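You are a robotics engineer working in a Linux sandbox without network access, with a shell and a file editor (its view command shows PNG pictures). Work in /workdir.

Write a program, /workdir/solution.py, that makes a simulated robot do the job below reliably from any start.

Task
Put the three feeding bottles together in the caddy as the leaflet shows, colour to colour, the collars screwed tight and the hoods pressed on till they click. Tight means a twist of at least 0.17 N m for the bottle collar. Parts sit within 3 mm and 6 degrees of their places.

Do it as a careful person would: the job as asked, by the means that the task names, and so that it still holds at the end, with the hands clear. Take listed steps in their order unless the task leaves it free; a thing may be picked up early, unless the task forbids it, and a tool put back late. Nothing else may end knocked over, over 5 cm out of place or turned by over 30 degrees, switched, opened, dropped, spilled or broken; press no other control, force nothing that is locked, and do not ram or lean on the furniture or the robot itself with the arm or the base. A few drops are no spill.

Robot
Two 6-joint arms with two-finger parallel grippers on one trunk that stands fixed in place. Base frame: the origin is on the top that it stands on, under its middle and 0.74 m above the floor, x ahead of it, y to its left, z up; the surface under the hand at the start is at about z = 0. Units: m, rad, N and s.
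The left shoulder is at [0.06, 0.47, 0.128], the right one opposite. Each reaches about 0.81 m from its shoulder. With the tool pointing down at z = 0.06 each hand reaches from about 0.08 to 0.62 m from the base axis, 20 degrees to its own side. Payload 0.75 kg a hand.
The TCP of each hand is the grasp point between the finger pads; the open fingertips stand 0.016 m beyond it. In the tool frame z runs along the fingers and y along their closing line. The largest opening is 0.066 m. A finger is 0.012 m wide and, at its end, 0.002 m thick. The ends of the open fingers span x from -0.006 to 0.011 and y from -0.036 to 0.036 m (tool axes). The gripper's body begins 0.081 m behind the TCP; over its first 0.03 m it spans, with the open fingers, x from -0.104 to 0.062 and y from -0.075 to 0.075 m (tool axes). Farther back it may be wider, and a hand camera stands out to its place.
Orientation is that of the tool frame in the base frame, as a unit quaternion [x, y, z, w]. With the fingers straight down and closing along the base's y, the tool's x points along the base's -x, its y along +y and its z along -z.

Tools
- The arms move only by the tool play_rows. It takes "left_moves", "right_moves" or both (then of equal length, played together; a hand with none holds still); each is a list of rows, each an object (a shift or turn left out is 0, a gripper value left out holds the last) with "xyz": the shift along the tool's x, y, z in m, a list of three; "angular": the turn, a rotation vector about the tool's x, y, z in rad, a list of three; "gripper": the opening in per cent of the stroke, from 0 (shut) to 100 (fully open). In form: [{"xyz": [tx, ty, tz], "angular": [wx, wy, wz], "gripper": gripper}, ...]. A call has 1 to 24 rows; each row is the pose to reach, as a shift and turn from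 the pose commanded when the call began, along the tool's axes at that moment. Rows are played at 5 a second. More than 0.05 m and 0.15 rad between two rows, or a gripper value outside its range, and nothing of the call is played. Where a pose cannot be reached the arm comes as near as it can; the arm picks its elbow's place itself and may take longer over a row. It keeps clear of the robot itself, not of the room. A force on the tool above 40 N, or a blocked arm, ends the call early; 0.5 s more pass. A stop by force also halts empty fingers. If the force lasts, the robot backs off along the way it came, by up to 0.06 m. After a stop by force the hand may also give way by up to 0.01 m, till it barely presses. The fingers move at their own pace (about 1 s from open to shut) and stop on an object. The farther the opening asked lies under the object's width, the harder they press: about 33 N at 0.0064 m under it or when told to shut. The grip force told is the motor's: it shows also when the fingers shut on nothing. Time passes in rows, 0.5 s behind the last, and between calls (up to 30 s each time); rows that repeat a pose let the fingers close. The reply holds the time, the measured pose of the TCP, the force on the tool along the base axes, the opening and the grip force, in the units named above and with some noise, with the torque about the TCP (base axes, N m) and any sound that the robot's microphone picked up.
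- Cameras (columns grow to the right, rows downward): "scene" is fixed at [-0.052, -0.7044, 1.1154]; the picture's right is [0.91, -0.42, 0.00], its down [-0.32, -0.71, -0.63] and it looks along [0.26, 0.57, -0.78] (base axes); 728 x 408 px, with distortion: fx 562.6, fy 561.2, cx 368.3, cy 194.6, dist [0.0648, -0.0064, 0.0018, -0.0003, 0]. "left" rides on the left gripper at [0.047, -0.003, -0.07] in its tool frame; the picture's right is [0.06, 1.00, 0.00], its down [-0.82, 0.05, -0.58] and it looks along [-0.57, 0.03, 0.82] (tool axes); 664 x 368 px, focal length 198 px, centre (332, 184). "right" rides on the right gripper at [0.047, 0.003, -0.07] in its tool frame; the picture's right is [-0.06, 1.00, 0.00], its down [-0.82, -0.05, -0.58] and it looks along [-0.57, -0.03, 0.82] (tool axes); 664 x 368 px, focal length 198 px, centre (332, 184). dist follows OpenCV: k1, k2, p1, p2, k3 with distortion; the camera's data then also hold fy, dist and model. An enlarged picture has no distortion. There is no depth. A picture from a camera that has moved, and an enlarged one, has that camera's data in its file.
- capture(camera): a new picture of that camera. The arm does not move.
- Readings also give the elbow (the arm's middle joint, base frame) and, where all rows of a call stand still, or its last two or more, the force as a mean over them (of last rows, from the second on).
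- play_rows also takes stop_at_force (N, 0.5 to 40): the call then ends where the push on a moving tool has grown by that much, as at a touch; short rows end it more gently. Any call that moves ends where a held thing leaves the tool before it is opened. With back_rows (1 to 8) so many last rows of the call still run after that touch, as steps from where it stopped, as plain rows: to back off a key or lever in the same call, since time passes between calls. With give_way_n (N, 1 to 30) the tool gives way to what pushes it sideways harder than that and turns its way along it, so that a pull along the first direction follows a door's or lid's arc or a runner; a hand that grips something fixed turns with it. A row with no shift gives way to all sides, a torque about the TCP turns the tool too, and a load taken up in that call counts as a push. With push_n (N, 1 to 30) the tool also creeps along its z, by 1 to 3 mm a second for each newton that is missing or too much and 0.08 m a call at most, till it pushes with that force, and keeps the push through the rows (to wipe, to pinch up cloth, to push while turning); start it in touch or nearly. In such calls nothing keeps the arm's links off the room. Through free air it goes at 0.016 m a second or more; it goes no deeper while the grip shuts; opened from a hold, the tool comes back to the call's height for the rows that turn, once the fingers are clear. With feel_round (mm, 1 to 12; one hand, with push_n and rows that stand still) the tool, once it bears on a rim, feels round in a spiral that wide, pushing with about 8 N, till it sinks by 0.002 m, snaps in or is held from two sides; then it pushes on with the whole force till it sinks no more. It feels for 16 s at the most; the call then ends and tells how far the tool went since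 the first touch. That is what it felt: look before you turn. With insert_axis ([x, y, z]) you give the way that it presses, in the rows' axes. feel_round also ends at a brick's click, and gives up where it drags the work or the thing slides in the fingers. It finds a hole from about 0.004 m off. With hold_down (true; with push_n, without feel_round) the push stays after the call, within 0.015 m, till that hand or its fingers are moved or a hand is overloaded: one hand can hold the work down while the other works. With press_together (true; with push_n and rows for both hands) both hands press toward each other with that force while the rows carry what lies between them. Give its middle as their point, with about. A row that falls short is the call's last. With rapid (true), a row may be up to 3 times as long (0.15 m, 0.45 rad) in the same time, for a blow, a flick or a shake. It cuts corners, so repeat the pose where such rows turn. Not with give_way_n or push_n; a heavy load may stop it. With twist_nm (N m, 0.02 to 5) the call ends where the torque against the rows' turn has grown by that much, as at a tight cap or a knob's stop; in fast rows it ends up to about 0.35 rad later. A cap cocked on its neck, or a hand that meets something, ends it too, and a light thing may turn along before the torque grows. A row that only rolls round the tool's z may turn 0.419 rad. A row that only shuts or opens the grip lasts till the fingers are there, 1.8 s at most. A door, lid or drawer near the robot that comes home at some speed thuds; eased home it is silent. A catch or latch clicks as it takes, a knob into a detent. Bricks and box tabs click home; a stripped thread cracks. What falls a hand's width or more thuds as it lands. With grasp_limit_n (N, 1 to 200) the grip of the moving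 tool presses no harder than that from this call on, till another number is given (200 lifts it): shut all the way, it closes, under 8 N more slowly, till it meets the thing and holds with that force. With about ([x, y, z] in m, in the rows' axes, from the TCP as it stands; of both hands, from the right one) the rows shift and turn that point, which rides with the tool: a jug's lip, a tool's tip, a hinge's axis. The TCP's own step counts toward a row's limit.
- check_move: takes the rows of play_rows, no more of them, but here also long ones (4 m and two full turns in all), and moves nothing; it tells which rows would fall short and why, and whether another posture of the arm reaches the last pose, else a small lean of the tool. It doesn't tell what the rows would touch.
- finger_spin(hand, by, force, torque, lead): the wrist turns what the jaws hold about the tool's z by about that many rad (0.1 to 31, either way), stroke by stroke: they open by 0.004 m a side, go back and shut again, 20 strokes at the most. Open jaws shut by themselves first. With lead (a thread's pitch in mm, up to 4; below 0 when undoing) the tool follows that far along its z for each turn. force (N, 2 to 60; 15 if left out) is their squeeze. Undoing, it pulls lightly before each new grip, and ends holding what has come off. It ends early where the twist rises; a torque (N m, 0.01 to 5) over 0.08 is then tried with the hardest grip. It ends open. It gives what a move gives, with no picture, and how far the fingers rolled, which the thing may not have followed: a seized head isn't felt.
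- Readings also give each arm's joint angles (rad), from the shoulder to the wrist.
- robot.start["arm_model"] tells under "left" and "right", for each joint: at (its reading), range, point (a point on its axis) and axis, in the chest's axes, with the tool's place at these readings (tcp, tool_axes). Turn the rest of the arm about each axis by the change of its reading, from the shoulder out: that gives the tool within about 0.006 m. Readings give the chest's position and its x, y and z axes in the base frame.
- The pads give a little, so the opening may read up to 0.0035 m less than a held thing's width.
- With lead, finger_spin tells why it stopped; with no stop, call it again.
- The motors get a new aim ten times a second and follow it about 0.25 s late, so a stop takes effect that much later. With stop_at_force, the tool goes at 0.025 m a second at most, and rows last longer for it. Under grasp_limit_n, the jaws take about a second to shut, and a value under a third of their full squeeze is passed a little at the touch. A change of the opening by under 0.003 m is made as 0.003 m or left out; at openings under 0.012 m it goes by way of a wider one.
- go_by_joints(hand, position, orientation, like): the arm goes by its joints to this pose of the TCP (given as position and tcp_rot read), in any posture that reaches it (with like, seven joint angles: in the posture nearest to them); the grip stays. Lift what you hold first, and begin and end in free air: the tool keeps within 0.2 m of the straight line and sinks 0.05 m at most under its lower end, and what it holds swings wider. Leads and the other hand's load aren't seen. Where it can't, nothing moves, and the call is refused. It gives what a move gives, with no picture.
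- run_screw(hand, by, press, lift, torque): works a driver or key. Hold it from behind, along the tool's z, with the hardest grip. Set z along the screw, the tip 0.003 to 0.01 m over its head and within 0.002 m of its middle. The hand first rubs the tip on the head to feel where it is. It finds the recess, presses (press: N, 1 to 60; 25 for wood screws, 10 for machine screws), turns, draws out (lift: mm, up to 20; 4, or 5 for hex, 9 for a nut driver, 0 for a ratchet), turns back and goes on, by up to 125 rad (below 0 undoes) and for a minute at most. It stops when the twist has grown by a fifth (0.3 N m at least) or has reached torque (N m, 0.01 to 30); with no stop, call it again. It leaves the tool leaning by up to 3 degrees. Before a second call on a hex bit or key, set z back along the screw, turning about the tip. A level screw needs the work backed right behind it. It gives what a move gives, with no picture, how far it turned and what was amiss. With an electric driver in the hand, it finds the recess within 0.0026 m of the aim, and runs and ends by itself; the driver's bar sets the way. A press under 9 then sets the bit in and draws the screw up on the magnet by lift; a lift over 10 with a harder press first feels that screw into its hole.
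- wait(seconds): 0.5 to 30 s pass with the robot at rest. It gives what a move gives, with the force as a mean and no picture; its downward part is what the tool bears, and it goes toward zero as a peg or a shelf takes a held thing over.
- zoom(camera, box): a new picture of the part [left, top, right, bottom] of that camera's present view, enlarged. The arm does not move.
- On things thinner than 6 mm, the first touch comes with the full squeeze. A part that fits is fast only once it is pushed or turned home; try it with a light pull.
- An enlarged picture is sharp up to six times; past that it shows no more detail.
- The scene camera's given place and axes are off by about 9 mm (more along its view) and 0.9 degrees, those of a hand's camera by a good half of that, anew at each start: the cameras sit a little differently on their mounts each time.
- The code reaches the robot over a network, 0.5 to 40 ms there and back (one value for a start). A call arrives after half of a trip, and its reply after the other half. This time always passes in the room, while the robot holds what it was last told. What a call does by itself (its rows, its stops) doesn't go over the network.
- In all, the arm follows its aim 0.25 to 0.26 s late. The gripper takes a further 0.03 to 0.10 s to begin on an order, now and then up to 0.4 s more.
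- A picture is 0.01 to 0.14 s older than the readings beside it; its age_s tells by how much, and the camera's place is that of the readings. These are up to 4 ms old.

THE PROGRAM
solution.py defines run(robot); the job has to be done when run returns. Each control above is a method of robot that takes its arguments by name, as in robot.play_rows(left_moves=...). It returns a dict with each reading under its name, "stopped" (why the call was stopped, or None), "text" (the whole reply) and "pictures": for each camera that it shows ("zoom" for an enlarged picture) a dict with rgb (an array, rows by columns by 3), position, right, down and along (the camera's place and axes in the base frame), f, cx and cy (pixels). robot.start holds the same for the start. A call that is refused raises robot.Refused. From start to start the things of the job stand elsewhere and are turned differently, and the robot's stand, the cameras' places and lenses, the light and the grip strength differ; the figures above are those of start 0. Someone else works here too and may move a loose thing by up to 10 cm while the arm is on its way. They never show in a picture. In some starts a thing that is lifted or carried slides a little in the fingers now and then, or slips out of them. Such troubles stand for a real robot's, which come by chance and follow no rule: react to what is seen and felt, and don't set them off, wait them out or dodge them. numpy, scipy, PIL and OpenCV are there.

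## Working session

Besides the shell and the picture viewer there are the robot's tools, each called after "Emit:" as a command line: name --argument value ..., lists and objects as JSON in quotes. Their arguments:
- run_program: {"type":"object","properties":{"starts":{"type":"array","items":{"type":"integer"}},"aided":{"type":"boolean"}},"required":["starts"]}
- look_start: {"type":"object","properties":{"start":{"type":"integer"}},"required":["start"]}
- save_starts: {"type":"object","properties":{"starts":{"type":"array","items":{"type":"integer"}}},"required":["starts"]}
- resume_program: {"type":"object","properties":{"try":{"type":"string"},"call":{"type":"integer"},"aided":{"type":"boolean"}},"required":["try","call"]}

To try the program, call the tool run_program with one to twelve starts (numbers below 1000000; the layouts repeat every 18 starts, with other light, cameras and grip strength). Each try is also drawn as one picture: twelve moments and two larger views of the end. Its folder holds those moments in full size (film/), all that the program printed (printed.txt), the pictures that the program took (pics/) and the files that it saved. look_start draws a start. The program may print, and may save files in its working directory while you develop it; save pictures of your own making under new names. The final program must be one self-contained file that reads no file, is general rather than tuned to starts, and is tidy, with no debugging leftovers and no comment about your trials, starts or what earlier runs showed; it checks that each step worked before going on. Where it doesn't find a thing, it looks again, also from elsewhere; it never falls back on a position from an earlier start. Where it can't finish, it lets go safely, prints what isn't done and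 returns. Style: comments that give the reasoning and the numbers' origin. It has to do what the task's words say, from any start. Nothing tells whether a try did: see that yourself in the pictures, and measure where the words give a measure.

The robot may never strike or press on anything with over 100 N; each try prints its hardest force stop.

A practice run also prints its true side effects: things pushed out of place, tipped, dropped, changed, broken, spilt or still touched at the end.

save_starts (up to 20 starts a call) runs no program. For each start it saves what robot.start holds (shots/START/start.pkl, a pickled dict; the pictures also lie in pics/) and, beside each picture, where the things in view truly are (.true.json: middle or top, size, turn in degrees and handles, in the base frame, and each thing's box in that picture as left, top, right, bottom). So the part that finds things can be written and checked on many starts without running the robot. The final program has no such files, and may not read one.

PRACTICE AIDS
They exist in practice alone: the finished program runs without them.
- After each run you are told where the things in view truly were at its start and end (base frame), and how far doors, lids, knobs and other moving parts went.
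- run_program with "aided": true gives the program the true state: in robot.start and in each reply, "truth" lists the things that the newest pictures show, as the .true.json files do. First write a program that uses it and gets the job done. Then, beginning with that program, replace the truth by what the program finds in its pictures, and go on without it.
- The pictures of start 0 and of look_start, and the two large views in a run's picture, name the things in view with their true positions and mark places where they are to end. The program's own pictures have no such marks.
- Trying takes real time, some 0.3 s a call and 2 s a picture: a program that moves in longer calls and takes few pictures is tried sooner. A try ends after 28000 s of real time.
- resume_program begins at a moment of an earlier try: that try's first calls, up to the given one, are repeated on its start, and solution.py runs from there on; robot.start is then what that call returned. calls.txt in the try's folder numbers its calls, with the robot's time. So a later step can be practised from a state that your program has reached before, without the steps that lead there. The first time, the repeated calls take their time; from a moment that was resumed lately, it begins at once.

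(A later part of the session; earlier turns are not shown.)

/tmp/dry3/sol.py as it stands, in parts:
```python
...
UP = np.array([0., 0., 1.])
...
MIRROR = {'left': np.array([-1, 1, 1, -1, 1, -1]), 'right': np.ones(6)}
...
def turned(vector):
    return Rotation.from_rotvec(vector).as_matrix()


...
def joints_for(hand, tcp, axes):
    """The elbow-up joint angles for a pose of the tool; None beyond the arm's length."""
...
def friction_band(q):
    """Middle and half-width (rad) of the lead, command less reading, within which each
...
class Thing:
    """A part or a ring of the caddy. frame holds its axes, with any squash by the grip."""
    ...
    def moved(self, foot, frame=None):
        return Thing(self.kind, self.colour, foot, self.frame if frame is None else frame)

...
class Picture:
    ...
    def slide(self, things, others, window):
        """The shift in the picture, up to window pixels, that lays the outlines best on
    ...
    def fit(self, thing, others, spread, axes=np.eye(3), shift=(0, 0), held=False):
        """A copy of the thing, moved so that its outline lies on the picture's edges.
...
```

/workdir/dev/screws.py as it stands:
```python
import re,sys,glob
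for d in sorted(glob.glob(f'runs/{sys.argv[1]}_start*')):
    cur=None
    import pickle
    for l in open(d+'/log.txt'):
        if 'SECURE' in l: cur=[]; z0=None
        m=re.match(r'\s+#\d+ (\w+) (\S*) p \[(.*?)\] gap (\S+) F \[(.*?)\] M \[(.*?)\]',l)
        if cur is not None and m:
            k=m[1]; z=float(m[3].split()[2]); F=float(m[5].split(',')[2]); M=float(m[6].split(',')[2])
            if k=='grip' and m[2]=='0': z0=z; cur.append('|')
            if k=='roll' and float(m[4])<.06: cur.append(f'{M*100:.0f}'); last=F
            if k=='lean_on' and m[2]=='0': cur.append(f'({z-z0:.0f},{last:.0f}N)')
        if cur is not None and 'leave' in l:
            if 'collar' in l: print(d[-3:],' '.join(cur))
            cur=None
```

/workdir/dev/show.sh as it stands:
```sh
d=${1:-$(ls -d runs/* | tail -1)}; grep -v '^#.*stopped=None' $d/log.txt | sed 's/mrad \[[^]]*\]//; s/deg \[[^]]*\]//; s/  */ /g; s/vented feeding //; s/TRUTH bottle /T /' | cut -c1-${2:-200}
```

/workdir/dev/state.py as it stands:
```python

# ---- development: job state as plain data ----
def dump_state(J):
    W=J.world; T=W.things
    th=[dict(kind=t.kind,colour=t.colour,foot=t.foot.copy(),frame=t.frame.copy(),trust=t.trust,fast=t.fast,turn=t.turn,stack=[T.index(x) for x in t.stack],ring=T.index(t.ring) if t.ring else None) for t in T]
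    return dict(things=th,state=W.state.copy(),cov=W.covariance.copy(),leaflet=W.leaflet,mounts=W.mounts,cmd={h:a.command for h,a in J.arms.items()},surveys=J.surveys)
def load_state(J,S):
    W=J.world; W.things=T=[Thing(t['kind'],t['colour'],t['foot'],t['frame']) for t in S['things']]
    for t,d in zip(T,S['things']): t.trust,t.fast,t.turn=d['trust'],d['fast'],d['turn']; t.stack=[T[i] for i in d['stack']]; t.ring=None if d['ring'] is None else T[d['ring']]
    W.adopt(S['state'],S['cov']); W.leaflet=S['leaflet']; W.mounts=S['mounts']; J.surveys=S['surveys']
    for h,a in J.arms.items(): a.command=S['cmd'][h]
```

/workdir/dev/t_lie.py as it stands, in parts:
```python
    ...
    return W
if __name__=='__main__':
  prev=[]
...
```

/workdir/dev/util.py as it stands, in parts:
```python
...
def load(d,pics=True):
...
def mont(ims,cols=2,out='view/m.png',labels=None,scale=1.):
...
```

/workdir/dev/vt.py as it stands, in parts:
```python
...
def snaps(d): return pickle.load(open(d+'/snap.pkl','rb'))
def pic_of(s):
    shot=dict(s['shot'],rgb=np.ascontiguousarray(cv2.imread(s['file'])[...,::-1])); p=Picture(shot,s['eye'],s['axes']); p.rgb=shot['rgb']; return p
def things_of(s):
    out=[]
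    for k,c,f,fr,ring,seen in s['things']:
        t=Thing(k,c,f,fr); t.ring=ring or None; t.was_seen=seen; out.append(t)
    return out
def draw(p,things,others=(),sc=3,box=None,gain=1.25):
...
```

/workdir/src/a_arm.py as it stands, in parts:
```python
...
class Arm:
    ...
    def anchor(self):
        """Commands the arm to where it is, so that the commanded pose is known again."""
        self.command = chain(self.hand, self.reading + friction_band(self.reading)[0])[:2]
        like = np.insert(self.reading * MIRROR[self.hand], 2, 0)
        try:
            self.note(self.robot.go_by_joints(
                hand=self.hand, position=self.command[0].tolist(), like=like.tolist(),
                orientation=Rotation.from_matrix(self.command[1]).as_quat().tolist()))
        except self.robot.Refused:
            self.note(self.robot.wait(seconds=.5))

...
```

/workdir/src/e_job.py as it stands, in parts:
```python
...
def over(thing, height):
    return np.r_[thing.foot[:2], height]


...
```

```bash
cd /workdir; sed -i "s/if k=='lean_on' and m\[2\]=='0':/if k=='lean_on' and m[2]=='0' and z0:/; s/if 'SECURE' in l: cur=\[\]; z0=None/if 'SECURE' in l: cur=(cur or [])+['S']; z0=None; last=0/" dev/screws.py; python dev/screws.py 021 | cut -c1-200; grep -n "^#269" runs/021_start46/log.txt | head -1; awk '/#25[0-9] |#26[0-9] |#27[0-9] |#28[0-9] /' runs/021_start46/log.txt | cut -c1-170
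```

```text
t38 S 8 6 6 10 12 6 12 29 36 33 38
t38 S 4 6 2 3 -3 4 4 26 41 49 44
t38 S 4 8 4 8 6 7 0 37 36 37 46
t39 S 8 7 9 6 12 4 7 34 33 41 39
t39 S 7 6 6 0 5 5 6 30 40 36 35
t39 S 8 3 4 5 -1 2 5 26 31 41 35
t40 S 7 7 8 12 4 4 6 34 26 35 40
t40 S 9 9 -1 7 7 7 4 39 23 43 38
t40 S 6 11 6 8 11 3 3 32 30 36 33
t41 S 8 3 0 10 6 4 7 48 45 40 56
t41 S 6 4 6 4 8 4 6 37 49 31 43
t41 S 11 5 3 7 6 5 8 36 33 41 37
t42 S 4 5 7 8 7 2 6 26 32 38 31
t42 S 3 6 1 3 7 5 6 33 34 40 42
t42 S 6 6 3 4 3 4 4 27 33 40 29
t43 S 5 7 10 6 9 2 10 47 35 38 43
t43 S 10 4 -1 0 -4 5 0 35 39 47 53
t43 S 6 6 5 2 3 4 5 32 35 42 45
t44 S 8 10 5 0 7 7 7 38 20 39 46
t44 S 1 0 4 6 2 5 0 30 29 42 34
t44 S 2 4 4 2 3 3 5 32 24 27 32
t45 S 6 8 5 4 6 5 4 6 3 3 34 31 33 39
t45 S 5 8 8 7 9 6 6 44 47 47 45
t45 S 6 10 5 5 10 6 6 36 32 42 51
t46 S 6 4 7 6 10 3 5 37 18 S 30 39 35 49
t46 S -1 4 7 2 4 7 7 34 35 42 35
t46 S 4 5 5 6 3 4 3 43 44 48 36
t47 S 9 10 10 4 5 2 8 41 35 37 41
t47 S 2 4 8 7 4 8 S 6 37 37 40 39
t47 S 2 7 6 5 2 7 4 33 31 38 42
t48 S 5 6 4 3 5 6 6 27 37 44 S 32 41 40 50
t48 S 4 4 2 8 1 6 8 32 32 41 36
t48 S 11 6 2 8 7 1 6 33 35 36 42
t49 S 9 8 6 10 4 2 9 35 24 29 37
t49 S 0 6 -2 8 3 3 9 29 32 35 41
t49 S 13 3 12 11 12 13 6 30 42 48 43
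213:#269 play_rows t=430.4 stopped=stopped in row 1 (right hand): the force on the tool passed its limit at 40 N (the readings are from after the stop); the commanded pose is now the measured one heard=None
  #250 lean_on 23 p [334.7 -9.9 141.1] gap 0.0436 F [10.9, 19.5, 28.8] M [-0.13, 0.26, 0.01]
  #251 roll 0.3 p [335.4 -10.7 140.0] gap 0.0436 F [-8.3, -14.0, 12.5] M [0.49, -0.21, 0.06]
  #252 roll 0.3 p [335.6 -10.5 140.0] gap 0.0434 F [-7.0, -14.1, 12.6] M [0.42, 0.1, 0.1]
  #253 roll 0.3 p [336.3 -10.3 139.0] gap 0.0434 F [5.9, 9.6, 21.4] M [-0.03, 0.3, 0.03]
  #254 lean_on 0 p [336.1 -10.7 139.6] gap 0.0434 F [-10.1, -14.7, -2.5] M [0.24, -0.25, -0.04]
  #255 grip 0.066 p [336.0 -10.0 140.5] gap 0.066 F [-8.2, -13.2, -7.5] M [0.23, -0.24, -0.03]
  #256 roll -3.5999999999999996 p [336.7 -9.7 139.6] gap 0.066 F [1.9, 4.5, 0.7] M [0.22, 0.0, -0.03]
  #258 grip 200 p [337.6 -9.8 139.9] gap 0.0434 F [3.4, 8.3, 1.2] M [-0.17, 0.1, 0.0]
  #259 lean_on 23 p [337.2 -9.8 139.9] gap 0.0434 F [-0.6, -0.1, 20.1] M [0.27, -0.05, -0.02]
  #260 roll 0.3 p [337.0 -10.8 138.5] gap 0.0434 F [5.6, 10.7, 24.4] M [0.04, 0.12, 0.05]
  #261 roll 0.3 p [336.0 -10.6 138.5] gap 0.0434 F [-3.0, -5.9, 16.3] M [0.34, -0.05, 0.37]
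  #262 lean_on 0 p [336.4 -9.9 138.5] gap 0.0434 F [10.8, 18.7, 9.2] M [-0.45, 0.14, -0.07]
  #263 grip 0.066 p [336.4 -9.9 138.5] gap 0.066 F [-3.8, -6.3, -4.7] M [-0.03, -0.12, -0.04]
  #264 roll -2.4 p [336.5 -10.5 138.5] gap 0.066 F [2.1, 3.3, -0.4] M [-0.18, 0.21, 0.02]
  #266 grip 200 p [336.4 -9.0 138.8] gap 0.0448 F [8.9, 14.1, 6.4] M [-0.41, 0.18, -0.02]
  #267 lean_on 29 p [337.1 -9.5 138.8] gap 0.0448 F [4.6, 9.0, 29.9] M [-0.06, 0.11, 0.0]
  #268 roll 0.3 p [336.3 -9.1 135.8] gap 0.0443 F [7.8, 14.7, 31.3] M [0.0, 0.12, 0.18]
#269 play_rows t=430.4 stopped=stopped in row 1 (right hand): the force on the tool passed its limit at 40 N (the readings are from after the stop); the commanded pose is
#269 SNAG in roll: the move ended early: stopped in row 1 (right hand): the force on the tool passed its limit at 40 N (the readings are from after the stop); the command
  #271 grip 0.066 p [336.3 -9.1 136.3] gap 0.066 F [-4.2, -8.0, -4.3] M [0.03, -0.11, -0.01]
  #273 look z=0.225 seen 6/18 | ring T[333 -7 0] y-82 t0 e[3 -3 0] | bottle UNSEEN T[333 -8 5] y129 t0 e[3 -1 0] | vent UNSEEN T[333 -8 97] y-33 t0 e[3 -1 0] | teat UNSEE
#273 t=434.7 SECURE orange ring[0.336 -0.010 0.000]
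  #275 look z=0.229 seen 6/18 | ring T[333 -7 0] y-82 t0 e[3 -3 0] | bottle UNSEEN T[333 -8 5] y129 t0 e[3 -1 0] | vent UNSEEN T[333 -8 97] y-33 t0 e[3 -1 0] | teat UNSEE
  #279 grip 200 p [337.2 -9.5 140.4] gap 0.0448 F [6.3, 11.2, 3.7] M [-0.32, 0.06, -0.03]
  #280 lean_on 23 p [336.9 -10.0 138.9] gap 0.0448 F [10.7, 19.4, 28.7] M [-0.02, 0.25, 0.02]
  #281 roll 0.3 p [336.8 -10.9 139.8] gap 0.0448 F [-2.7, -6.2, 17.6] M [0.1, 0.08, 0.3]
  #282 lean_on 0 p [336.9 -10.7 139.3] gap 0.0448 F [0.7, 2.9, -0.3] M [-0.01, -0.08, -0.03]
  #283 grip 0.066 p [336.7 -10.2 139.9] gap 0.0658 F [-4.0, -7.4, -4.6] M [-0.01, -0.12, -0.03]
  #284 roll -1.2 p [337.4 -9.9 139.9] gap 0.0658 F [4.0, 5.8, 2.4] M [-0.04, 0.13, -0.02]
  #286 grip 200 p [336.5 -8.6 141.6] gap 0.044 F [5.0, 10.4, 2.4] M [-0.32, 0.08, -0.05]
  #287 lean_on 29 p [336.5 -9.5 140.3] gap 0.0439 F [-2.1, -3.1, 23.3] M [0.27, -0.08, 0.02]
  #288 roll 0.3 p [335.4 -9.1 139.9] gap 0.0438 F [-1.1, -2.6, 21.6] M [0.03, 0.05, 0.39]
  #289 roll 0.3 p [335.8 -9.3 139.9] gap 0.0439 F [5.3, 8.7, 27.8] M [-0.24, 0.19, 0.35]
```

```bash
cd /workdir; show(){ awk -v a=$2 -v b=$3 '{ if (match($0,/#[0-9]+/)) n=substr($0,RSTART+1,RLENGTH-1)+0; if (n>=a && n<=b) print }' runs/$1/log.txt | cut -c1-${4:-200}; }; declare -f show > dev/show.sh; echo 40; show 021_start40 114 128; echo 46; show 021_start46 155 168; echo 47; show 021_start47 316 336; echo 44; show 021_start44 128 160
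```

```text
40
  #114 look z=0.223 seen 7/18 | ring UNSEEN T[298 58 0] y-92 t0 e[1 -0 0] | bottle UNSEEN T[297 58 5] y-119 t0 e[1 -0 0] | vent T[297 59 97] y108 t0 e[2 -2 0]
  #114 leave vent fast=True aside [0.6 -0.5] turn 0.0
#114 t=184.7 TAKE left vent[0.329 0.377 -0.000] [0.28 -0.33 0.03 0.00 0.25]
  #116 look z=0.224 seen 9/18 | vent T[328 377 0] y156 t0 e[1 -0 -0]
  #118 look z=0.104 seen 6/18 | vent T[328 377 0] y156 t0 e[1 -0 -0]
  #120 grip 200 p [330.2 375.9 35.2] gap 0.0 F [-1.4, 0.2, -2.3] M [-0.1, -0.1, 0.0]
  #121 grip 0.053 p [330.8 376.3 35.5] gap 0.0525 F [-0.1, 2.6, -1.9] M [-0.02, 0.04, 0.04]
  #122 grip 0.053 p [330.8 376.3 35.5] gap 0.0525 F [-2.5, 0.4, -1.4] M [-0.04, -0.03, 0.03]
#122 SNAG in take: the fingers did not get the vent
  #124 look z=0.223 seen 9/18
#124 t=202.5 TAKE left vent[0.411 0.362 -0.000] [0.37 -0.30 0.03 0.00 0.25]
  #126 look z=0.224 seen 3/18 | vent T[411 362 0] y151 t0 e[0 -0 -0]
  #128 look z=0.105 seen 3/18 | vent T[411 362 0] y151 t0 e[0 -0 -0]
46
  #155 look z=0.225 seen 6/18 | ring UNSEEN T[346 -101 0] y-82 t0 e[3 -2 0] | bottle UNSEEN T[346 -100 5] y-82 t0 e[3 -3 0] | vent T[346 -100 97] y-20 t0 e[3 -1 0]
  #155 leave vent fast=True aside [-0.0 1.3] turn 0.0
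#155 t=240.8 TAKE left teat[0.264 0.283 -0.000] [0.28 -0.74 0.02 0.00 0.25]
  #157 look z=0.225 seen 8/18 | teat T[257 284 0] y-22 t0 e[7 -1 -0]
  #159 look z=0.094 seen 6/18 | teat T[257 284 0] y-22 t0 e[7 -1 -0]
  #161 grip 4 p [263.5 282.6 24.4] gap 0.0 F [2.0, -2.7, -3.0] M [-0.16, -0.12, 0.02]
  #162 grip 0.053 p [263.2 282.8 24.3] gap 0.0527 F [-0.6, 0.5, -3.4] M [-0.16, -0.13, 0.02]
  #163 grip 0.053 p [263.2 282.8 24.3] gap 0.0527 F [1.5, -1.0, 0.1] M [0.07, 0.09, 0.05]
#163 SNAG in take: the fingers did not get the teat
  #165 look z=0.223 seen 6/18
#165 t=260.4 TAKE left teat[0.320 0.260 -0.000] [0.33 -0.68 0.02 0.00 0.25]
  #167 look z=0.224 seen 7/18 | teat T[313 261 0] y-20 t0 e[6 -1 -0]
47
  #316 roll 0.3 p [350.1 -4.4 138.7] gap 0.0436 F [8.4, 13.5, 22.4] M [-0.07, 0.19, 0.07]
  #317 roll 0.3 p [351.0 -5.0 138.7] gap 0.0436 F [9.6, 12.8, 23.4] M [-0.06, 0.13, 0.04]
  #318 roll 0.3 p [351.2 -5.0 138.2] gap 0.0436 F [5.2, 5.8, 21.4] M [0.53, -0.11, 0.08]
  #319 lean_on 0 p [351.5 -5.3 138.3] gap 0.0436 F [14.0, 21.8, 8.4] M [-0.22, 0.25, 0.01]
  #320 grip 0.066 p [351.4 -5.5 137.8] gap 0.066 F [-4.4, -6.5, -5.0] M [0.35, -0.22, -0.01]
  #321 roll -3.5999999999999996 p [351.8 -4.8 139.8] gap 0.066 F [8.4, 11.5, 4.1] M [-0.27, 0.26, -0.04]
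  #325 grip 200 p [353.3 -1.6 152.6] gap 0.0268 F [-10.7, -17.2, -1.0] M [0.37, -0.17, 0.02]
  #326 grip 0.066 p [353.7 -1.0 157.7] gap 0.066 F [-9.9, -14.6, -6.4] M [0.4, -0.18, -0.02]
#326 SNAG in secure: the fingers did not get the orange collar
  #328 look z=0.223 seen 8/18
#328 t=504.7 SECURE orange ring[0.351 -0.005 0.000]
  #330 look z=0.225 seen 7/18
  #333 grip 200 p [351.7 -3.1 142.4] gap 0.0436 F [10.7, 16.3, 6.6] M [-0.35, 0.28, -0.01]
  #334 lean_on 23 p [351.3 -4.8 141.2] gap 0.0436 F [-10.8, -18.2, 10.9] M [0.44, -0.26, 0.0]
  #335 roll 0.3 p [351.5 -4.2 139.9] gap 0.0436 F [-11.3, -17.8, 11.1] M [0.36, -0.29, 0.06]
  #336 roll 0.3 p [351.5 -4.3 138.9] gap 0.0436 F [-9.0, -16.3, 13.8] M [0.19, 0.02, 0.37]
44
  #130 look z=0.226 seen 2/18 | vent T[214 441 0] y-114 t0 e[-1 2 -0]
  #132 look z=0.104 seen 2/18 | vent T[214 441 0] y-114 t0 e[-1 2 -0]
  #135 grip 0.053 p [212.5 441.7 83.5] gap 0.053 F [-3.0, 1.9, 0.3] M [0.19, 0.18, 0.0]
#135 SNAG in take: the move ended early: out of reach
  #137 look z=0.226 seen 2/18 | vent T[214 441 0] y-114 t0 e[-0 2 -0]
#137 t=218.3 TAKE left vent[0.214 0.443 -0.000] [0.16 -0.17 0.03 -1.40 0.25]
  #140 look z=0.224 seen 15/18 | vent T[214 441 0] y-114 t0 e[-0 2 -0]
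  #142 look z=0.104 seen 12/18 | vent T[214 441 0] y-114 t0 e[-0 2 -0]
  #145 grip 0.053 p [212.3 444.2 61.0] gap 0.053 F [-2.5, -1.6, 1.0] M [0.0, 0.23, -0.11]
#145 SNAG in take: the move ended early: out of reach
  #147 look z=0.225 seen 14/18 | vent T[214 441 0] y-114 t0 e[-0 2 -0]
#147 t=236.5 TAKE left vent[0.214 0.443 -0.000] [0.16 -0.17 0.03 0.00 0.12]
  #149 look z=0.225 seen 8/18 | vent T[214 441 0] y-114 t0 e[-0 2 -0]
  #151 look z=0.105 seen 4/18 | vent T[214 441 0] y-114 t0 e[-0 2 -0]
  #153 grip 200 p [213.8 442.9 34.3] gap 0.0352 F [-4.0, 0.2, -0.1] M [-0.02, -0.02, 0.02]
  #154 look z=0.034 seen 1/17
  #154 MEASURE n=81 scale [1. 1. 1.]
#154 t=248.7 PUT left orange ring[0.309 0.109 0.000]
  #157 look z=0.226 seen 10/17 gap 0.0352 load [3.9 -0.4 33.7] tilt [0.0 -0.2] z=192.6 off [-0.5 0.3] bottle seen TRUE off [0 0] TRUE z=193 tilt 0 err [-2 1 -0]
  #159 look z=0.160 seen 10/17 gap 0.0352 load [3.9 -0.4 33.7] tilt [-0.1 -0.1] z=126.6 off [-0.2 -0.0] bottle seen TRUE off [0 0] TRUE z=126 tilt 0 err [-2 1 1]
  #160 inch [0.0 35.9 0.0] got [3 30 2 0 0 6] z=112.6
```

```bash
cd /workdir; source dev/show.sh; echo 42; show 021_start42 430 448; show 021_start42 472 503; echo 49; show 021_start49 415 500
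```

```text
42
  #430 lean_on 0 p [332.4 -4.9 144.0] gap 0.0507 F [-1.3, -0.8, -1.9] M [0.23, -0.2, 0.02]
  #430 release at [329.3 -7.9 122.1]
  #431 grip 0.066 p [332.4 -4.9 144.0] gap 0.0657 F [0.8, 2.4, -1.1] M [-0.12, 0.13, -0.03]
  #433 look z=0.223 seen 7/18 | ring T[329 -7 0] y90 t0 e[3 1 0] | bottle T[328 -8 5] y15 t0 e[4 3 0] | vent UNSEEN T[328 -8 97] y-23 t0 e[4 3 0] | teat UNSEEN T[328 -8 124] y-129 t0 e[3 2 0] | collar
  #433 leave orange hood fast=True aside [-0.3 -0.7] turn 0.0
#433 t=680.9 TAKE right purple hood[0.586 -0.201 0.000] [0.59 0.47 0.03 0.00 0.50]
  #435 look z=0.225 seen 1/18 | hood T[583 -206 0] y-166 t0 e[3 5 0]
  #437 look z=0.096 seen 1/18 | hood T[583 -206 0] y-166 t0 e[3 5 0]
  #439 grip 10 p [587.2 -201.5 25.5] gap 0.0483 F [-3.0, -0.6, -0.4] M [-0.1, 0.07, 0.06]
  #440 look z=0.025 seen 0/17
#440 SNAG in measure_load: the purple hood does not show in the fingers
  #441 grip 0.066 p [587.6 -201.0 26.2] gap 0.0659 F [-5.1, -2.0, -1.4] M [-0.06, 0.0, 0.01]
  #443 look z=0.225 seen 0/17
#443 t=696.3 SURVEY
  #446 roll -1.9 p [268.4 260.7 285.6] gap 0.0655 F [2.9, -1.1, 0.7] M [0.06, 0.21, -0.04]
  #447 look z=0.286 seen 0/17
  #448 roll 3.8 p [268.5 260.2 285.6] gap 0.0655 F [-1.0, 0.9, -3.7] M [-0.23, -0.13, 0.02]
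  #472 look z=0.289 seen 4/18
  #474 look z=0.269 seen 1/18
#475 t=753.7 TAKE right purple hood[0.585 -0.200 0.000] [0.59 0.47 0.03 0.00 0.50]
  #477 look z=0.225 seen 1/18 | hood T[582 -205 0] y-166 t0 e[4 5 0]
  #479 look z=0.095 seen 1/18 | hood T[582 -205 0] y-166 t0 e[3 5 0]
  #483 grip 10 p [587.2 -199.2 26.3] gap 0.0485 F [-3.7, -2.0, 0.4] M [-0.05, -0.11, 0.04]
  #484 look z=0.026 seen 0/17
  #484 MEASURE n=124 scale [1.   1.   0.96]
#484 t=769.0 PUT right purple ring[0.331 0.090 0.000]
  #487 look z=0.221 seen 2/17 gap 0.0485 load [16.8 1.3 21.9] tilt [0.1 0.1] z=193.9 off [2.8 1.1] collar seen TRUE off [3 2] TRUE z=194 tilt 0 err [1 2 -0]
  #489 grip 0 p [334.0 94.1 168.3] gap 0.0502 F [-3.7, -7.8, -5.1] M [0.27, -0.18, 0.02]
  #490 look z=0.168 seen 2/17 gap 0.0502 load [16.8 1.3 21.9] tilt [0.0 -0.5] z=140.9 off [1.4 1.5] collar seen TRUE off [2 2] TRUE z=140 tilt 1 err [1 2 1]
  #491 inch [1.1 0.0 10.9] got [0 0 10 3 -3 -7] z=137.5
  #492 look z=0.165 seen 2/17 gap 0.0502 load [16.8 1.3 21.8] tilt [0.3 -0.1] z=136.9 off [-0.4 0.2] collar seen TRUE off [0 2] TRUE z=137 tilt 0 err [1 1 -0]
  #493 inch [0.0 18.8 0.0] got [0 18 0 -3 1 0] z=126.3
#494 t=783.0 PRESS right
  #495 lean_on 15 p [332.6 91.2 148.0] gap 0.0502 F [2.7, 4.7, 15.4] M [0.17, -0.2, 0.0]
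#496 play_rows t=786.1 stopped=None heard=snap
  #496 lean_on 22 p [330.0 90.3 146.9] gap 0.0502 F [-4.9, -11.0, 14.2] M [0.49, -0.3, 0.12]
  #497 lean_on 0 p [330.8 89.9 146.9] gap 0.0502 F [-1.2, -5.1, -4.2] M [0.33, -0.13, 0.01]
  #497 release at [327.0 87.1 119.7]
  #498 grip 0.066 p [330.3 90.1 147.4] gap 0.0659 F [-1.0, -1.5, -0.9] M [-0.09, -0.05, 0.0]
  #500 look z=0.224 seen 1/18 | ring UNSEEN T[329 88 0] y90 t0 e[2 3 0] | bottle UNSEEN T[329 88 5] y-86 t0 e[2 4 0] | vent UNSEEN T[329 87 97] y176 t0 e[3 5 0] | teat UNSEEN T[329 87 124] y107 t0 e[2
  #500 leave purple hood fast=True aside [-1.6 -1.9] turn 0.0
END 503 calls 799.1 s; real 1906 cpu 96
49
  #415 grip 0.066 p [234.0 30.6 143.1] gap 0.066 F [1.2, 3.0, 1.0] M [-0.09, 0.11, 0.02]
  #417 look z=0.225 seen 12/18 | ring T[229 27 0] y1 t0 e[5 3 0] | bottle T[230 27 5] y122 t0 e[5 4 0] | vent UNSEEN T[230 27 97] y-76 t0 e[4 3 0] | teat UNSEEN T[229 27 124] y-65 t0 e[5 3 0] | collar
  #417 leave orange hood fast=True aside [-0.3 -0.1] turn 0.0
#417 t=680.4 TAKE right purple hood[0.459 -0.421 0.000] [0.40 0.12 0.02 0.00 0.25]
  #420 look z=0.225 seen 1/18 | hood T[457 -423 0] y-137 t0 e[2 2 0]
  #422 look z=0.094 seen 1/18 | hood T[457 -423 0] y-137 t0 e[2 2 0]
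  #424 grip 10 p [460.8 -421.6 23.5] gap 0.049 F [1.7, 0.3, 0.3] M [-0.04, -0.08, -0.01]
  #425 look z=0.024 seen 0/17
#425 SNAG in measure_load: the purple hood does not show in the fingers
  #426 grip 0.066 p [461.5 -421.5 23.7] gap 0.066 F [2.3, 0.9, 1.0] M [-0.09, 0.22, -0.02]
  #428 look z=0.224 seen 1/18 | hood T[457 -421 0] y-136 t0 e[3 1 -0]
#428 t=698.6 TAKE right purple hood[0.460 -0.420 -0.000] [0.40 0.13 0.02 0.00 0.25]
  #430 look z=0.224 seen 1/18 | hood T[457 -421 0] y-136 t0 e[3 1 -0]
  #432 look z=0.092 seen 1/18 | hood T[457 -421 0] y-136 t0 e[3 1 -0]
  #434 grip 10 p [460.9 -419.7 23.0] gap 0.049 F [-5.0, -0.6, 0.2] M [0.04, -0.29, 0.01]
  #435 look z=0.023 seen 0/17
  #435 MEASURE n=119 scale [1.   1.   0.96]
#435 t=709.8 PUT right purple ring[0.328 0.031 -0.000]
  #438 look z=0.224 seen 10/17 gap 0.0490 load [6.8 1.1 20.7] tilt [-0.0 0.1] z=202.9 off [-1.3 -4.7] collar seen TRUE off [-1 -3] TRUE z=202 tilt 0 err [4 1 1]
  #440 grip 0 p [331.1 32.7 158.1] gap 0.0505 F [8.8, 16.0, 5.9] M [-0.27, 0.11, 0.0]
  #441 look z=0.158 seen 6/17 gap 0.0505 load [6.8 1.0 20.7] tilt [-0.2 0.1] z=135.5 off [1.6 1.2] collar seen TRUE off [1 2] TRUE z=136 tilt 0 err [5 2 -1]
  #442 inch [1.3 -11.8 9.3] got [2 -5 7 -2 -4 0] z=136.7
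  #443 look z=0.158 seen 6/17 gap 0.0505 load [6.9 1.0 20.7] tilt [-0.3 0.1] z=135.5 off [1.4 0.5] collar seen TRUE off [1 1] TRUE z=136 tilt 0 err [5 2 -0]
  #444 inch [1.6 -9.6 5.7] got [2 -11 11 0 -5 -2] z=139.1
  #445 look z=0.161 seen 8/17 gap 0.0505 load [6.8 0.9 20.6] tilt [-0.4 -0.2] z=138.7 off [0.1 0.2] collar seen TRUE off [0 1] TRUE z=139 tilt 0 err [5 2 -0]
  #446 inch [0.0 23.0 0.0] got [0 18 7 -5 -7 2] z=126.7
#447 t=728.2 PRESS right
  #448 lean_on 15 p [329.7 31.1 142.7] gap 0.0505 F [2.2, 4.0, 15.3] M [0.11, 0.19, 0.01]
#449 play_rows t=731.2 stopped=None heard=snap
  #449 lean_on 22 p [329.4 29.7 140.8] gap 0.0505 F [-1.1, 0.7, 18.6] M [0.41, -0.06, 0.04]
  #450 lean_on 0 p [328.8 29.6 140.8] gap 0.0505 F [-0.1, 0.0, -1.1] M [0.1, -0.22, -0.04]
  #450 release at [327.8 28.0 119.1]
  #451 grip 0.066 p [329.1 30.0 140.8] gap 0.0655 F [9.3, 14.5, 4.4] M [-0.29, 0.15, 0.03]
  #453 look z=0.227 seen 12/18 | ring T[324 29 0] y1 t0 e[5 2 -0] | bottle T[325 28 5] y140 t0 e[5 3 0] | vent UNSEEN T[324 28 97] y-125 t0 e[6 3 0] | teat UNSEEN T[324 28 124] y-47 t0 e[6 3 0] | coll
  #453 leave purple hood fast=True aside [0.0 -0.4] turn 0.0
#453 t=736.4 TAKE right green hood[0.440 -0.007 0.000] [0.60 0.88 0.02 0.20 0.25]
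  #455 look z=0.225 seen 8/18
  #457 look z=0.093 seen 3/18 | hood T[436 -10 0] y88 t0 e[4 3 0]
  #459 grip 10 p [440.3 -7.8 22.7] gap 0.0493 F [2.1, 2.0, -0.1] M [0.07, 0.03, -0.02]
  #460 look z=0.023 seen 1/17
  #460 MEASURE n=114 scale [1.   1.   0.96]
#460 t=747.0 PUT right green ring[0.140 0.029 0.000]
#463 SNAG in look: the green hood has slid in the fingers
#464 t=755.9 SET_DOWN right ['right']
  #464 way_down upright lean 0.25 -> [0.300 0.411 0.021 0.000 0.254] at [335 -350 21]
  #466 look z=0.224 seen 5/17
  #471 release at [336.7 -349.7 1.1]
  #472 grip 0.066 p [338.2 -349.4 23.6] gap 0.0658 F [0.9, 1.4, 1.2] M [-0.14, 0.26, 0.02]
  #474 look z=0.223 seen 6/18 | hood T[333 -351 0] y56 t0 e[3 2 0]
#474 t=773.1 TAKE right green hood[0.336 -0.349 0.000] [0.30 0.41 0.02 0.00 0.25]
  #476 look z=0.223 seen 6/18 | hood T[333 -351 0] y56 t0 e[3 2 0]
  #478 look z=0.093 seen 2/18 | hood T[333 -351 0] y56 t0 e[3 2 0]
  #480 grip 10 p [336.6 -348.2 22.8] gap 0.0488 F [0.2, 2.3, 1.4] M [-0.15, 0.24, 0.0]
  #481 look z=0.023 seen 0/17
  #481 MEASURE n=112 scale [1.   1.   0.95]
#481 t=781.5 PUT right green ring[0.140 0.028 0.000]
  #484 look z=0.223 seen 11/17 gap 0.0488 load [7.4 0.9 21.0] tilt [0.2 0.0] z=201.4 off [3.5 -4.0] collar seen TRUE off [4 -2] TRUE z=201 tilt 0 err [5 1 0]
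  #486 grip 0 p [139.9 31.8 161.8] gap 0.0505 F [0.7, -5.1, -4.2] M [0.29, 0.0, 0.0]
  #487 look z=0.162 seen 10/17 gap 0.0505 load [7.4 0.9 21.0] tilt [0.1 -0.3] z=140.0 off [1.7 0.4] collar seen TRUE off [2 2] TRUE z=139 tilt 0 err [5 2 1]
  #488 inch [3.2 0.0 3.5] got [3 0 5 3 -3 -2] z=138.2
  #489 look z=0.160 seen 10/17 gap 0.0505 load [7.4 0.9 21.0] tilt [0.3 -0.3] z=138.4 off [-0.9 0.5] collar seen TRUE off [-1 2] TRUE z=138 tilt 0 err [6 2 0]
  #490 inch [0.0 25.2 0.0] got [0 20 0 0 -4 0] z=128.4
#491 t=798.7 PRESS right
  #492 lean_on 15 p [138.7 31.2 143.3] gap 0.0505 F [0.0, 5.3, 18.8] M [-0.18, 0.12, -0.03]
#493 play_rows t=801.7 stopped=None heard=snap
  #493 lean_on 22 p [138.6 30.6 141.5] gap 0.0505 F [1.0, 10.8, 26.9] M [-0.3, 0.11, -0.03]
  #494 lean_on 0 p [139.2 30.5 142.5] gap 0.0505 F [-0.6, 2.8, 1.9] M [-0.11, -0.12, -0.03]
  #494 release at [138.0 28.7 120.3]
  #495 grip 0.066 p [139.4 31.4 142.8] gap 0.0655 F [0.1, 2.1, -1.8] M [0.28, -0.01, 0.01]
  #497 look z=0.220 seen 12/18 | ring T[134 25 0] y1 t0 e[5 3 0] | bottle T[134 27 5] y96 t0 e[5 3 0] | vent UNSEEN T[134 26 97] y3 t0 e[5 3 0] | teat UNSEEN T[134 26 124] y1 t0 e[5 3 0] | collar T[13
  #497 leave green hood fast=True aside [-0.3 0.3] turn 0.0
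END 500 calls 815.2 s; real 2013 cpu 94
```

```bash
cd /workdir; (python dev/snap.py runs/021_start42 > /tmp/s1.log 2>&1 &); cat > /tmp/d3.py <<'E'
exec(open('dev/vt.py').read())
L=load(sys.argv[1]); h=sys.argv[2]
for i in range(int(sys.argv[3]),int(sys.argv[4])+1):
    n,k,r=L[i]
    if n!='play_rows': print(i,n); continue
    rows=k[h+'_moves']; print(i,len(rows),'last',np.round(np.array(rows[-1].get('xyz',[0,0,0]))*1e3,1),np.round(rows[-1]['angular'],3),'->',np.round(np.array(r[h+'_position'])*1e3,1),np.round(r[h+'_joint angles'],3),r[h+'_wrist_force'],r[h+'_finger_gap'])
E
cat dev/util.py | head -20; python /tmp/d3.py runs/021_start47 right 318 328; python dev/snap.py runs/021_start49
```

```text
import pickle,glob,cv2,numpy as np,sys
np.set_printoptions(suppress=True,linewidth=220,precision=4)
def load(d,pics=True):
    f=open(f'{d}/log.pkl','rb'); L=[]
    while True:
        try: L.append(pickle.load(f))
        except Exception: break
    fs=[x for x in sorted(glob.glob(f'{d}/pics/*.png')) if not x.split('/')[-1].startswith('000')]; k=0
    for e in L[1:]:
        if isinstance(e[2],dict):
            for c,p in e[2]['pictures'].items():
                if k<len(fs): p['file']=fs[k]; k+=1
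                if pics: p['rgb']=np.ascontiguousarray(cv2.imread(p['file'])[...,::-1])
    return L
def mont(ims,cols=2,out='view/m.png',labels=None,scale=1.):
    ims=[cv2.resize(i,None,fx=scale,fy=scale,interpolation=cv2.INTER_AREA) if scale!=1 else i for i in ims]
    H=max(i.shape[0] for i in ims);W=max(i.shape[1] for i in ims); rows=-(-len(ims)//cols)
    M=np.zeros((H*rows,W*cols,3),np.uint8)
    for k,i in enumerate(ims):
        M[(k//cols)*H:(k//cols)*H+i.shape[0],(k%cols)*W:(k%cols)*W+i.shape[1]]=i
318 4 last [0. 0. 0.] [0.  0.  1.2] -> [350.5  -9.7 134.9] [ 1.018  0.771  0.     0.689 -0.024  1.71   1.857] [5.2, 5.8, 21.4] 0.0436
319 5 last [ -3.2   3.  -36. ] [-0.081  0.021 -0.003] -> [350.3 -10.  135. ] [ 1.018  0.766  0.     0.698 -0.026  1.703  1.857] [14.0, 21.8, 8.4] 0.0436
320 4 last [-0.4 -0.  -0. ] [-0.001 -0.001  0.   ] -> [350.3 -10.2 135.4] [ 1.018  0.763  0.     0.705 -0.026  1.698  1.857] [-4.4, -6.5, -5.0] 0.066
321 9 last [0. 0. 0.] [ 0.   0.  -3.6] -> [350.4  -9.2 136.7] [ 1.018  0.761  0.     0.702 -0.026  1.696 -1.733] [8.4, 11.5, 4.1] 0.066
322 2 last [ -3.    0.1 -10.9] [ 0.019 -0.002 -0.001] -> [349.8  -8.5 140.2] [ 1.018  0.763  0.     0.688 -0.021  1.707 -1.744] [8.8, 13.4, 1.2] 0.066
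323 2 last [1.9 0.3 0. ] [-0.001  0.003  0.009] -> [350.5  -8.1 141.5] [ 1.018  0.763  0.     0.684 -0.024  1.707 -1.738] [9.9, 17.7, 4.5] 0.066
324 2 last [-0.5 -0.1 -0. ] [ 0.    -0.003 -0.003] -> [351.1  -7.4 144.2] [ 1.018  0.771  0.     0.658 -0.024  1.724 -1.738] [4.7, 7.8, 0.5] 0.066
325 4 last [ 1.8 -2.4  1.8] [-0.004  0.003  0.001] -> [351.6  -6.  149.6] [ 1.018  0.773  0.     0.637 -0.024  1.731 -1.74 ] [-10.7, -17.2, -1.0] 0.0268
326 4 last [ 0.4 -1.8 -5.1] [ 0.012  0.002 -0.002] -> [352.4  -5.  154.5] [ 1.018  0.773  0.     0.62  -0.024  1.74  -1.74 ] [-9.9, -14.6, -6.4] 0.066
327 6 last [ -4.1  35.3 -84.3] [-0.004  0.006  0.005] -> [336.7 -32.1 220.2] [ 1.019  0.703  0.     0.522 -0.035  1.936 -1.74 ] [1.2, 1.8, -6.5] 0.066
328 capture
trying again: the purple hood does not show in the fingers
trying again: the green hood has slid in the fingers
runs/021_start49 135
```

```bash
cd /workdir; cat > dev/leads.py <<'E'
exec(open('dev/vt.py').read())
def leads(d,h):
    L=load(d,False); cmd=None; out=[]
    for i,(n,k,r) in enumerate(L):
        if not isinstance(r,dict): continue
        if n=='go_by_joints' and k['hand']==h: cmd=np.array(k['position']),Rotation.from_quat(k['orientation']).as_matrix()
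        elif n=='play_rows' and h+'_moves' in k and cmd is not None:
            row=k[h+'_moves'][-1]; cmd=cmd[0]+cmd[1]@row.get('xyz',[0,0,0]),cmd[1]@turned(row.get('angular',[0,0,0]))
            q=np.delete(r[h+'_joint angles'],2)*MIRROR[h]; qc=joints_for(h,*cmd)
            if qc is not None: out.append((i,q,qc,*friction_band(q),r))
    return out
if __name__=='__main__':
  for i,q,qc,m,w,r in leads(sys.argv[1],sys.argv[2]):
    if int(sys.argv[3])<=i<=int(sys.argv[4]): print(i,'q',(q[1:3]*1e3).round(),'cmd',(qc[1:3]*1e3).round(),'lead-mid',((qc-q-m)*1e3).round(),'w',(w*1e3).round()[1:3],r['text'][:90].replace('\n',' '))
E
python dev/leads.py runs/021_start47 right 300 345
```

```text
300 q [712. 490.] cmd [690. 514.] lead-mid [ -0.   6.  30.   1. -10.   1.] w [21.  7.] clock: 465.8 left_position: [0.3414, 0.5546, 0.2724] left_tcp_rot: [-0.157, 0.987, -0.016,
302 q [771. 668.] cmd [765. 671.] lead-mid [ 0. 23.  9.  3. -7. -4.] w [21.  7.] clock: 468.1 left_position: [0.3414, 0.5546, 0.2724] left_tcp_rot: [-0.157, 0.987, -0.016,
303 q [771. 663.] cmd [742. 662.] lead-mid [ 0. -0.  5.  0. -3.  0.] w [21.  7.] clock: 469.9 left_position: [0.3414, 0.5546, 0.2724] left_tcp_rot: [-0.157, 0.987, -0.016,
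304 q [773. 665.] cmd [802. 678.] lead-mid [ 0. 58. 19. -0.  2.  0.] w [21.  7.] clock: 471.4 left_position: [0.3414, 0.5546, 0.2724] left_tcp_rot: [-0.157, 0.987, -0.016,
305 q [780. 654.] cmd [802. 678.] lead-mid [ 0. 51. 30.  2. -3. 13.] w [21.  7.] clock: 472.7 left_position: [0.3414, 0.5546, 0.2724] left_tcp_rot: [-0.157, 0.987, -0.016,
306 q [780. 658.] cmd [802. 678.] lead-mid [ 0. 51. 26. -0.  0. 13.] w [21.  7.] clock: 474.0 left_position: [0.3414, 0.5546, 0.2724] left_tcp_rot: [-0.157, 0.987, -0.016,
307 q [782. 658.] cmd [802. 678.] lead-mid [ 1. 49. 26. -0. -2. 17.] w [21.  7.] clock: 475.4 left_position: [0.3414, 0.5546, 0.2724] left_tcp_rot: [-0.157, 0.987, -0.016,
308 q [768. 684.] cmd [740. 676.] lead-mid [-0.  1. -2. -2. -0.  2.] w [21.  7.] clock: 476.9 left_position: [0.3414, 0.5546, 0.2724] left_tcp_rot: [-0.157, 0.987, -0.016,
309 q [768. 675.] cmd [739. 678.] lead-mid [ 1. -0.  9.  0. -4.  0.] w [21.  7.] clock: 478.4 left_position: [0.3414, 0.5546, 0.2724] left_tcp_rot: [-0.157, 0.987, -0.016,
310 q [768. 679.] cmd [739. 678.] lead-mid [  1.  -0.   5.   2.   1. -10.] w [21.  7.] clock: 480.7 left_position: [0.3414, 0.5546, 0.2724] left_tcp_rot: [-0.157, 0.987, -0.016,
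311 q [770. 667.] cmd [721. 679.] lead-mid [  3. -20.  18.   0. -10.   4.] w [21.  7.] clock: 481.6 left_position: [0.3414, 0.5546, 0.2724] left_tcp_rot: [-0.157, 0.987, -0.016,
312 q [768. 668.] cmd [721. 679.] lead-mid [ -2. -18.  17.   4. -10.   4.] w [21.  7.] clock: 482.6 left_position: [0.3414, 0.5546, 0.2724] left_tcp_rot: [-0.157, 0.987, -0.016,
313 q [768. 684.] cmd [721. 679.] lead-mid [ -4. -18.   1.   0.  -2.  -3.] w [21.  7.] clock: 483.6 left_position: [0.3414, 0.5546, 0.2724] left_tcp_rot: [-0.157, 0.987, -0.016,
314 q [768. 684.] cmd [739. 678.] lead-mid [-2. -0.  0.  0. -1.  2.] w [21.  7.] clock: 485.3 left_position: [0.3414, 0.5546, 0.2725] left_tcp_rot: [-0.157, 0.987, -0.016,
315 q [766. 693.] cmd [795. 708.] lead-mid [ 2. 58. 21. -0.  0. -0.] w [21.  7.] clock: 486.9 left_position: [0.3414, 0.5546, 0.2725] left_tcp_rot: [-0.157, 0.987, -0.016,
316 q [768. 693.] cmd [795. 708.] lead-mid [ 2. 56. 21.  5.  7. 15.] w [21.  7.] clock: 488.2 left_position: [0.3414, 0.5546, 0.2725] left_tcp_rot: [-0.157, 0.987, -0.016,
317 q [768. 693.] cmd [795. 708.] lead-mid [ 5. 56. 21.  2.  7. 18.] w [21.  7.] clock: 489.5 left_position: [0.3414, 0.5546, 0.2725] left_tcp_rot: [-0.157, 0.987, -0.016,
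318 q [771. 689.] cmd [795. 708.] lead-mid [ 5. 53. 25.  3.  4. 10.] w [21.  7.] clock: 491.0 left_position: [0.3414, 0.5546, 0.2725] left_tcp_rot: [-0.157, 0.987, -0.016,
319 q [766. 698.] cmd [738. 689.] lead-mid [ 0.  2. -3.  1.  2.  0.] w [21.  7.] clock: 492.6 left_position: [0.3414, 0.5546, 0.2725] left_tcp_rot: [-0.157, 0.987, -0.016,
320 q [763. 705.] cmd [737. 692.] lead-mid [ 0.  3. -7.  0.  5.  0.] w [21.  7.] clock: 494.1 left_position: [0.3414, 0.5546, 0.2725] left_tcp_rot: [-0.157, 0.987, -0.016,
321 q [761. 702.] cmd [737. 692.] lead-mid [  0.   5.  -4.   0.   7. -10.] w [21.  7.] clock: 496.4 left_position: [0.3414, 0.5546, 0.2725] left_tcp_rot: [-0.157, 0.987, -0.016,
322 q [763. 688.] cmd [719. 688.] lead-mid [  4. -15.   6.   0.  -0.   4.] w [21.  7.] clock: 497.4 left_position: [0.3414, 0.5546, 0.2725] left_tcp_rot: [-0.157, 0.987, -0.016,
323 q [763. 684.] cmd [719. 688.] lead-mid [  1. -15.  10.   1.  -0.   4.] w [21.  7.] clock: 498.4 left_position: [0.3414, 0.5546, 0.2725] left_tcp_rot: [-0.157, 0.987, -0.016,
324 q [771. 658.] cmd [719. 688.] lead-mid [  1. -23.  36.   3. -17.   1.] w [21.  7.] clock: 499.3 left_position: [0.3414, 0.5546, 0.2725] left_tcp_rot: [-0.157, 0.987, -0.016,
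325 q [773. 637.] cmd [742. 652.] lead-mid [ 0. -2. 21.  0. -7.  2.] w [21.  7.] clock: 501.2 left_position: [0.3414, 0.5546, 0.2725] left_tcp_rot: [-0.157, 0.987, -0.016,
326 q [773. 620.] cmd [744. 631.] lead-mid [ 0. -0. 17.  0. -9.  0.] w [21.  7.] clock: 502.9 left_position: [0.3414, 0.5546, 0.2725] left_tcp_rot: [-0.157, 0.987, -0.016,
327 q [703. 522.] cmd [639. 533.] lead-mid [  2. -37.  17.   3.   0.  -0.] w [21.  7.] clock: 504.7 left_position: [0.3414, 0.5546, 0.2725] left_tcp_rot: [-0.157, 0.987, -0.016,
329 q [703. 518.] cmd [644. 539.] lead-mid [  1. -32.  27.   5. -10.   6.] w [21.  7.] clock: 506.7 left_position: [0.3414, 0.5546, 0.2725] left_tcp_rot: [-0.157, 0.987, -0.016,
331 q [775. 674.] cmd [758. 697.] lead-mid [  1.  12.  29.   5. -15.   3.] w [21.  7.] clock: 508.9 left_position: [0.3414, 0.5546, 0.2725] left_tcp_rot: [-0.157, 0.987, -0.016,
332 q [775. 674.] cmd [715. 697.] lead-mid [  1. -31.  29.   3. -15.   0.] w [21.  7.] clock: 509.9 left_position: [0.3414, 0.5546, 0.2725] left_tcp_rot: [-0.157, 0.987, -0.016,
333 q [773. 672.] cmd [746. 668.] lead-mid [0. 2. 2. 0. 3. 0.] w [21.  7.] clock: 511.8 left_position: [0.3414, 0.5546, 0.2725] left_tcp_rot: [-0.157, 0.987, -0.016,
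334 q [780. 663.] cmd [812. 672.] lead-mid [ 2. 62. 15. -1.  1.  1.] w [21.  7.] clock: 513.3 left_position: [0.3414, 0.5546, 0.2725] left_tcp_rot: [-0.157, 0.987, -0.016,
335 q [785. 658.] cmd [812. 672.] lead-mid [ 1. 57. 20.  1. -0. 13.] w [21.  7.] clock: 514.6 left_position: [0.3414, 0.5546, 0.2725] left_tcp_rot: [-0.157, 0.987, -0.016,
336 q [789. 654.] cmd [812. 672.] lead-mid [ 1. 53. 24.  1. -4. 33.] w [21.  7.] clock: 515.9 left_position: [0.3414, 0.5546, 0.2725] left_tcp_rot: [-0.157, 0.987, -0.016,
337 q [791. 648.] cmd [754. 659.] lead-mid [  1.  -8.  17.   2. -11.  -2.] w [21.  7.] clock: 517.5 left_position: [0.3414, 0.5546, 0.2725] left_tcp_rot: [-0.157, 0.987, -0.016,
338 q [792. 634.] cmd [762. 642.] lead-mid [ 0. -1. 14. -2. -7.  2.] w [21.  7.] clock: 519.0 left_position: [0.3414, 0.5546, 0.2725] left_tcp_rot: [-0.157, 0.987, -0.016,
339 q [791. 642.] cmd [762. 642.] lead-mid [ 0. -0.  6.  2. -3. -7.] w [21.  7.] clock: 520.7 left_position: [0.3414, 0.5545, 0.2725] left_tcp_rot: [-0.157, 0.987, -0.016,
340 q [775. 679.] cmd [714. 699.] lead-mid [  4. -32.  26.  -2. -16.   8.] w [21.  7.] clock: 521.6 left_position: [0.3414, 0.5545, 0.2725] left_tcp_rot: [-0.157, 0.987, -0.016,
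341 q [773. 677.] cmd [746. 673.] lead-mid [ 0.  2.  2.  0. -0.  0.] w [21.  7.] clock: 523.4 left_position: [0.3414, 0.5546, 0.2725] left_tcp_rot: [-0.157, 0.987, -0.016,
342 q [773. 688.] cmd [812. 700.] lead-mid [ 0. 68. 18. -0.  8.  0.] w [21.  7.] clock: 524.9 left_position: [0.3414, 0.5546, 0.2725] left_tcp_rot: [-0.157, 0.987, -0.016,
343 q [773. 688.] cmd [812. 700.] lead-mid [ 0. 68. 18. -0.  8. 32.] w [21.  7.] clock: 525.6 left_position: [0.3414, 0.5546, 0.2725] left_tcp_rot: [-0.157, 0.987, -0.016,
344 q [775. 688.] cmd [812. 700.] lead-mid [ 0. 66. 18. -0.  8. 32.] w [21.  7.] clock: 526.4 left_position: [0.3414, 0.5546, 0.2725] left_tcp_rot: [-0.157, 0.987, -0.016,
345 q [775. 686.] cmd [812. 700.] lead-mid [ 0. 66. 20. -0.  6. 36.] w [21.  7.] clock: 527.1 left_position: [0.3414, 0.5546, 0.2725] left_tcp_rot: [-0.157, 0.987, -0.016,
```

```bash
cd /workdir; cat /tmp/s1.log; cat > /tmp/d4.py <<'E'
exec(open('dev/vt.py').read())
ims=[]
for run,ns in (('021_start42',(440,443,484)),('021_start49',(425,435,463))):
    S={s['n']:s for s in snaps('runs/'+run)}
    for n in ns:
        s=S[n]; p=pic_of(s)
        if s['load']:
            g=Thing(*s['load']); g=g.moved(over(g,0)) if g.foot[2]<.02 else g
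            closing=s['tool'][1][:,1]; level=np.c_[np.cross(closing,UP),closing,UP]; alike=[t for t in things_of(s) if t.colour==g.colour]
            sh=p.slide([g],alike,20); f=p.fit(g,alike,[.003,.003,.001,1e-4,1e-4,1e-4,.05],level,sh,held=True)
            print(run,n,'shift',sh,'sup',round(f.support,2),'shown',round(f.shown,2),f.count,((f.foot-g.foot)*1e3).round(1))
            ims.append(draw(p,[f],sc=2,box=(180,60,480,330)))
        else: ims.append(draw(p,[],sc=2,box=(180,30,480,300)))
mont(ims,3)
E
python /tmp/d4.py
```

```text
trying again: the purple hood does not show in the fingers
runs/021_start42 142
021_start42 440 shift [-2 -4] sup 0.58 shown 0.82 57 [ 0.3  0.9 -1.7]
021_start42 484 shift [-2 -4] sup 1.0 shown 1.0 124 [-0.7  0.7  0.3]
021_start49 425 shift [ 8 -6] sup 0 shown 0.88 0 [-1.9  3.4 -2. ]
021_start49 435 shift [-4  2] sup 0.99 shown 1.0 119 [-0.8  0.7  1.2]
021_start49 463 shift [ -6 -12] sup 0.82 shown 1.0 99 [ 2.3 -0.4 -3.6]
```

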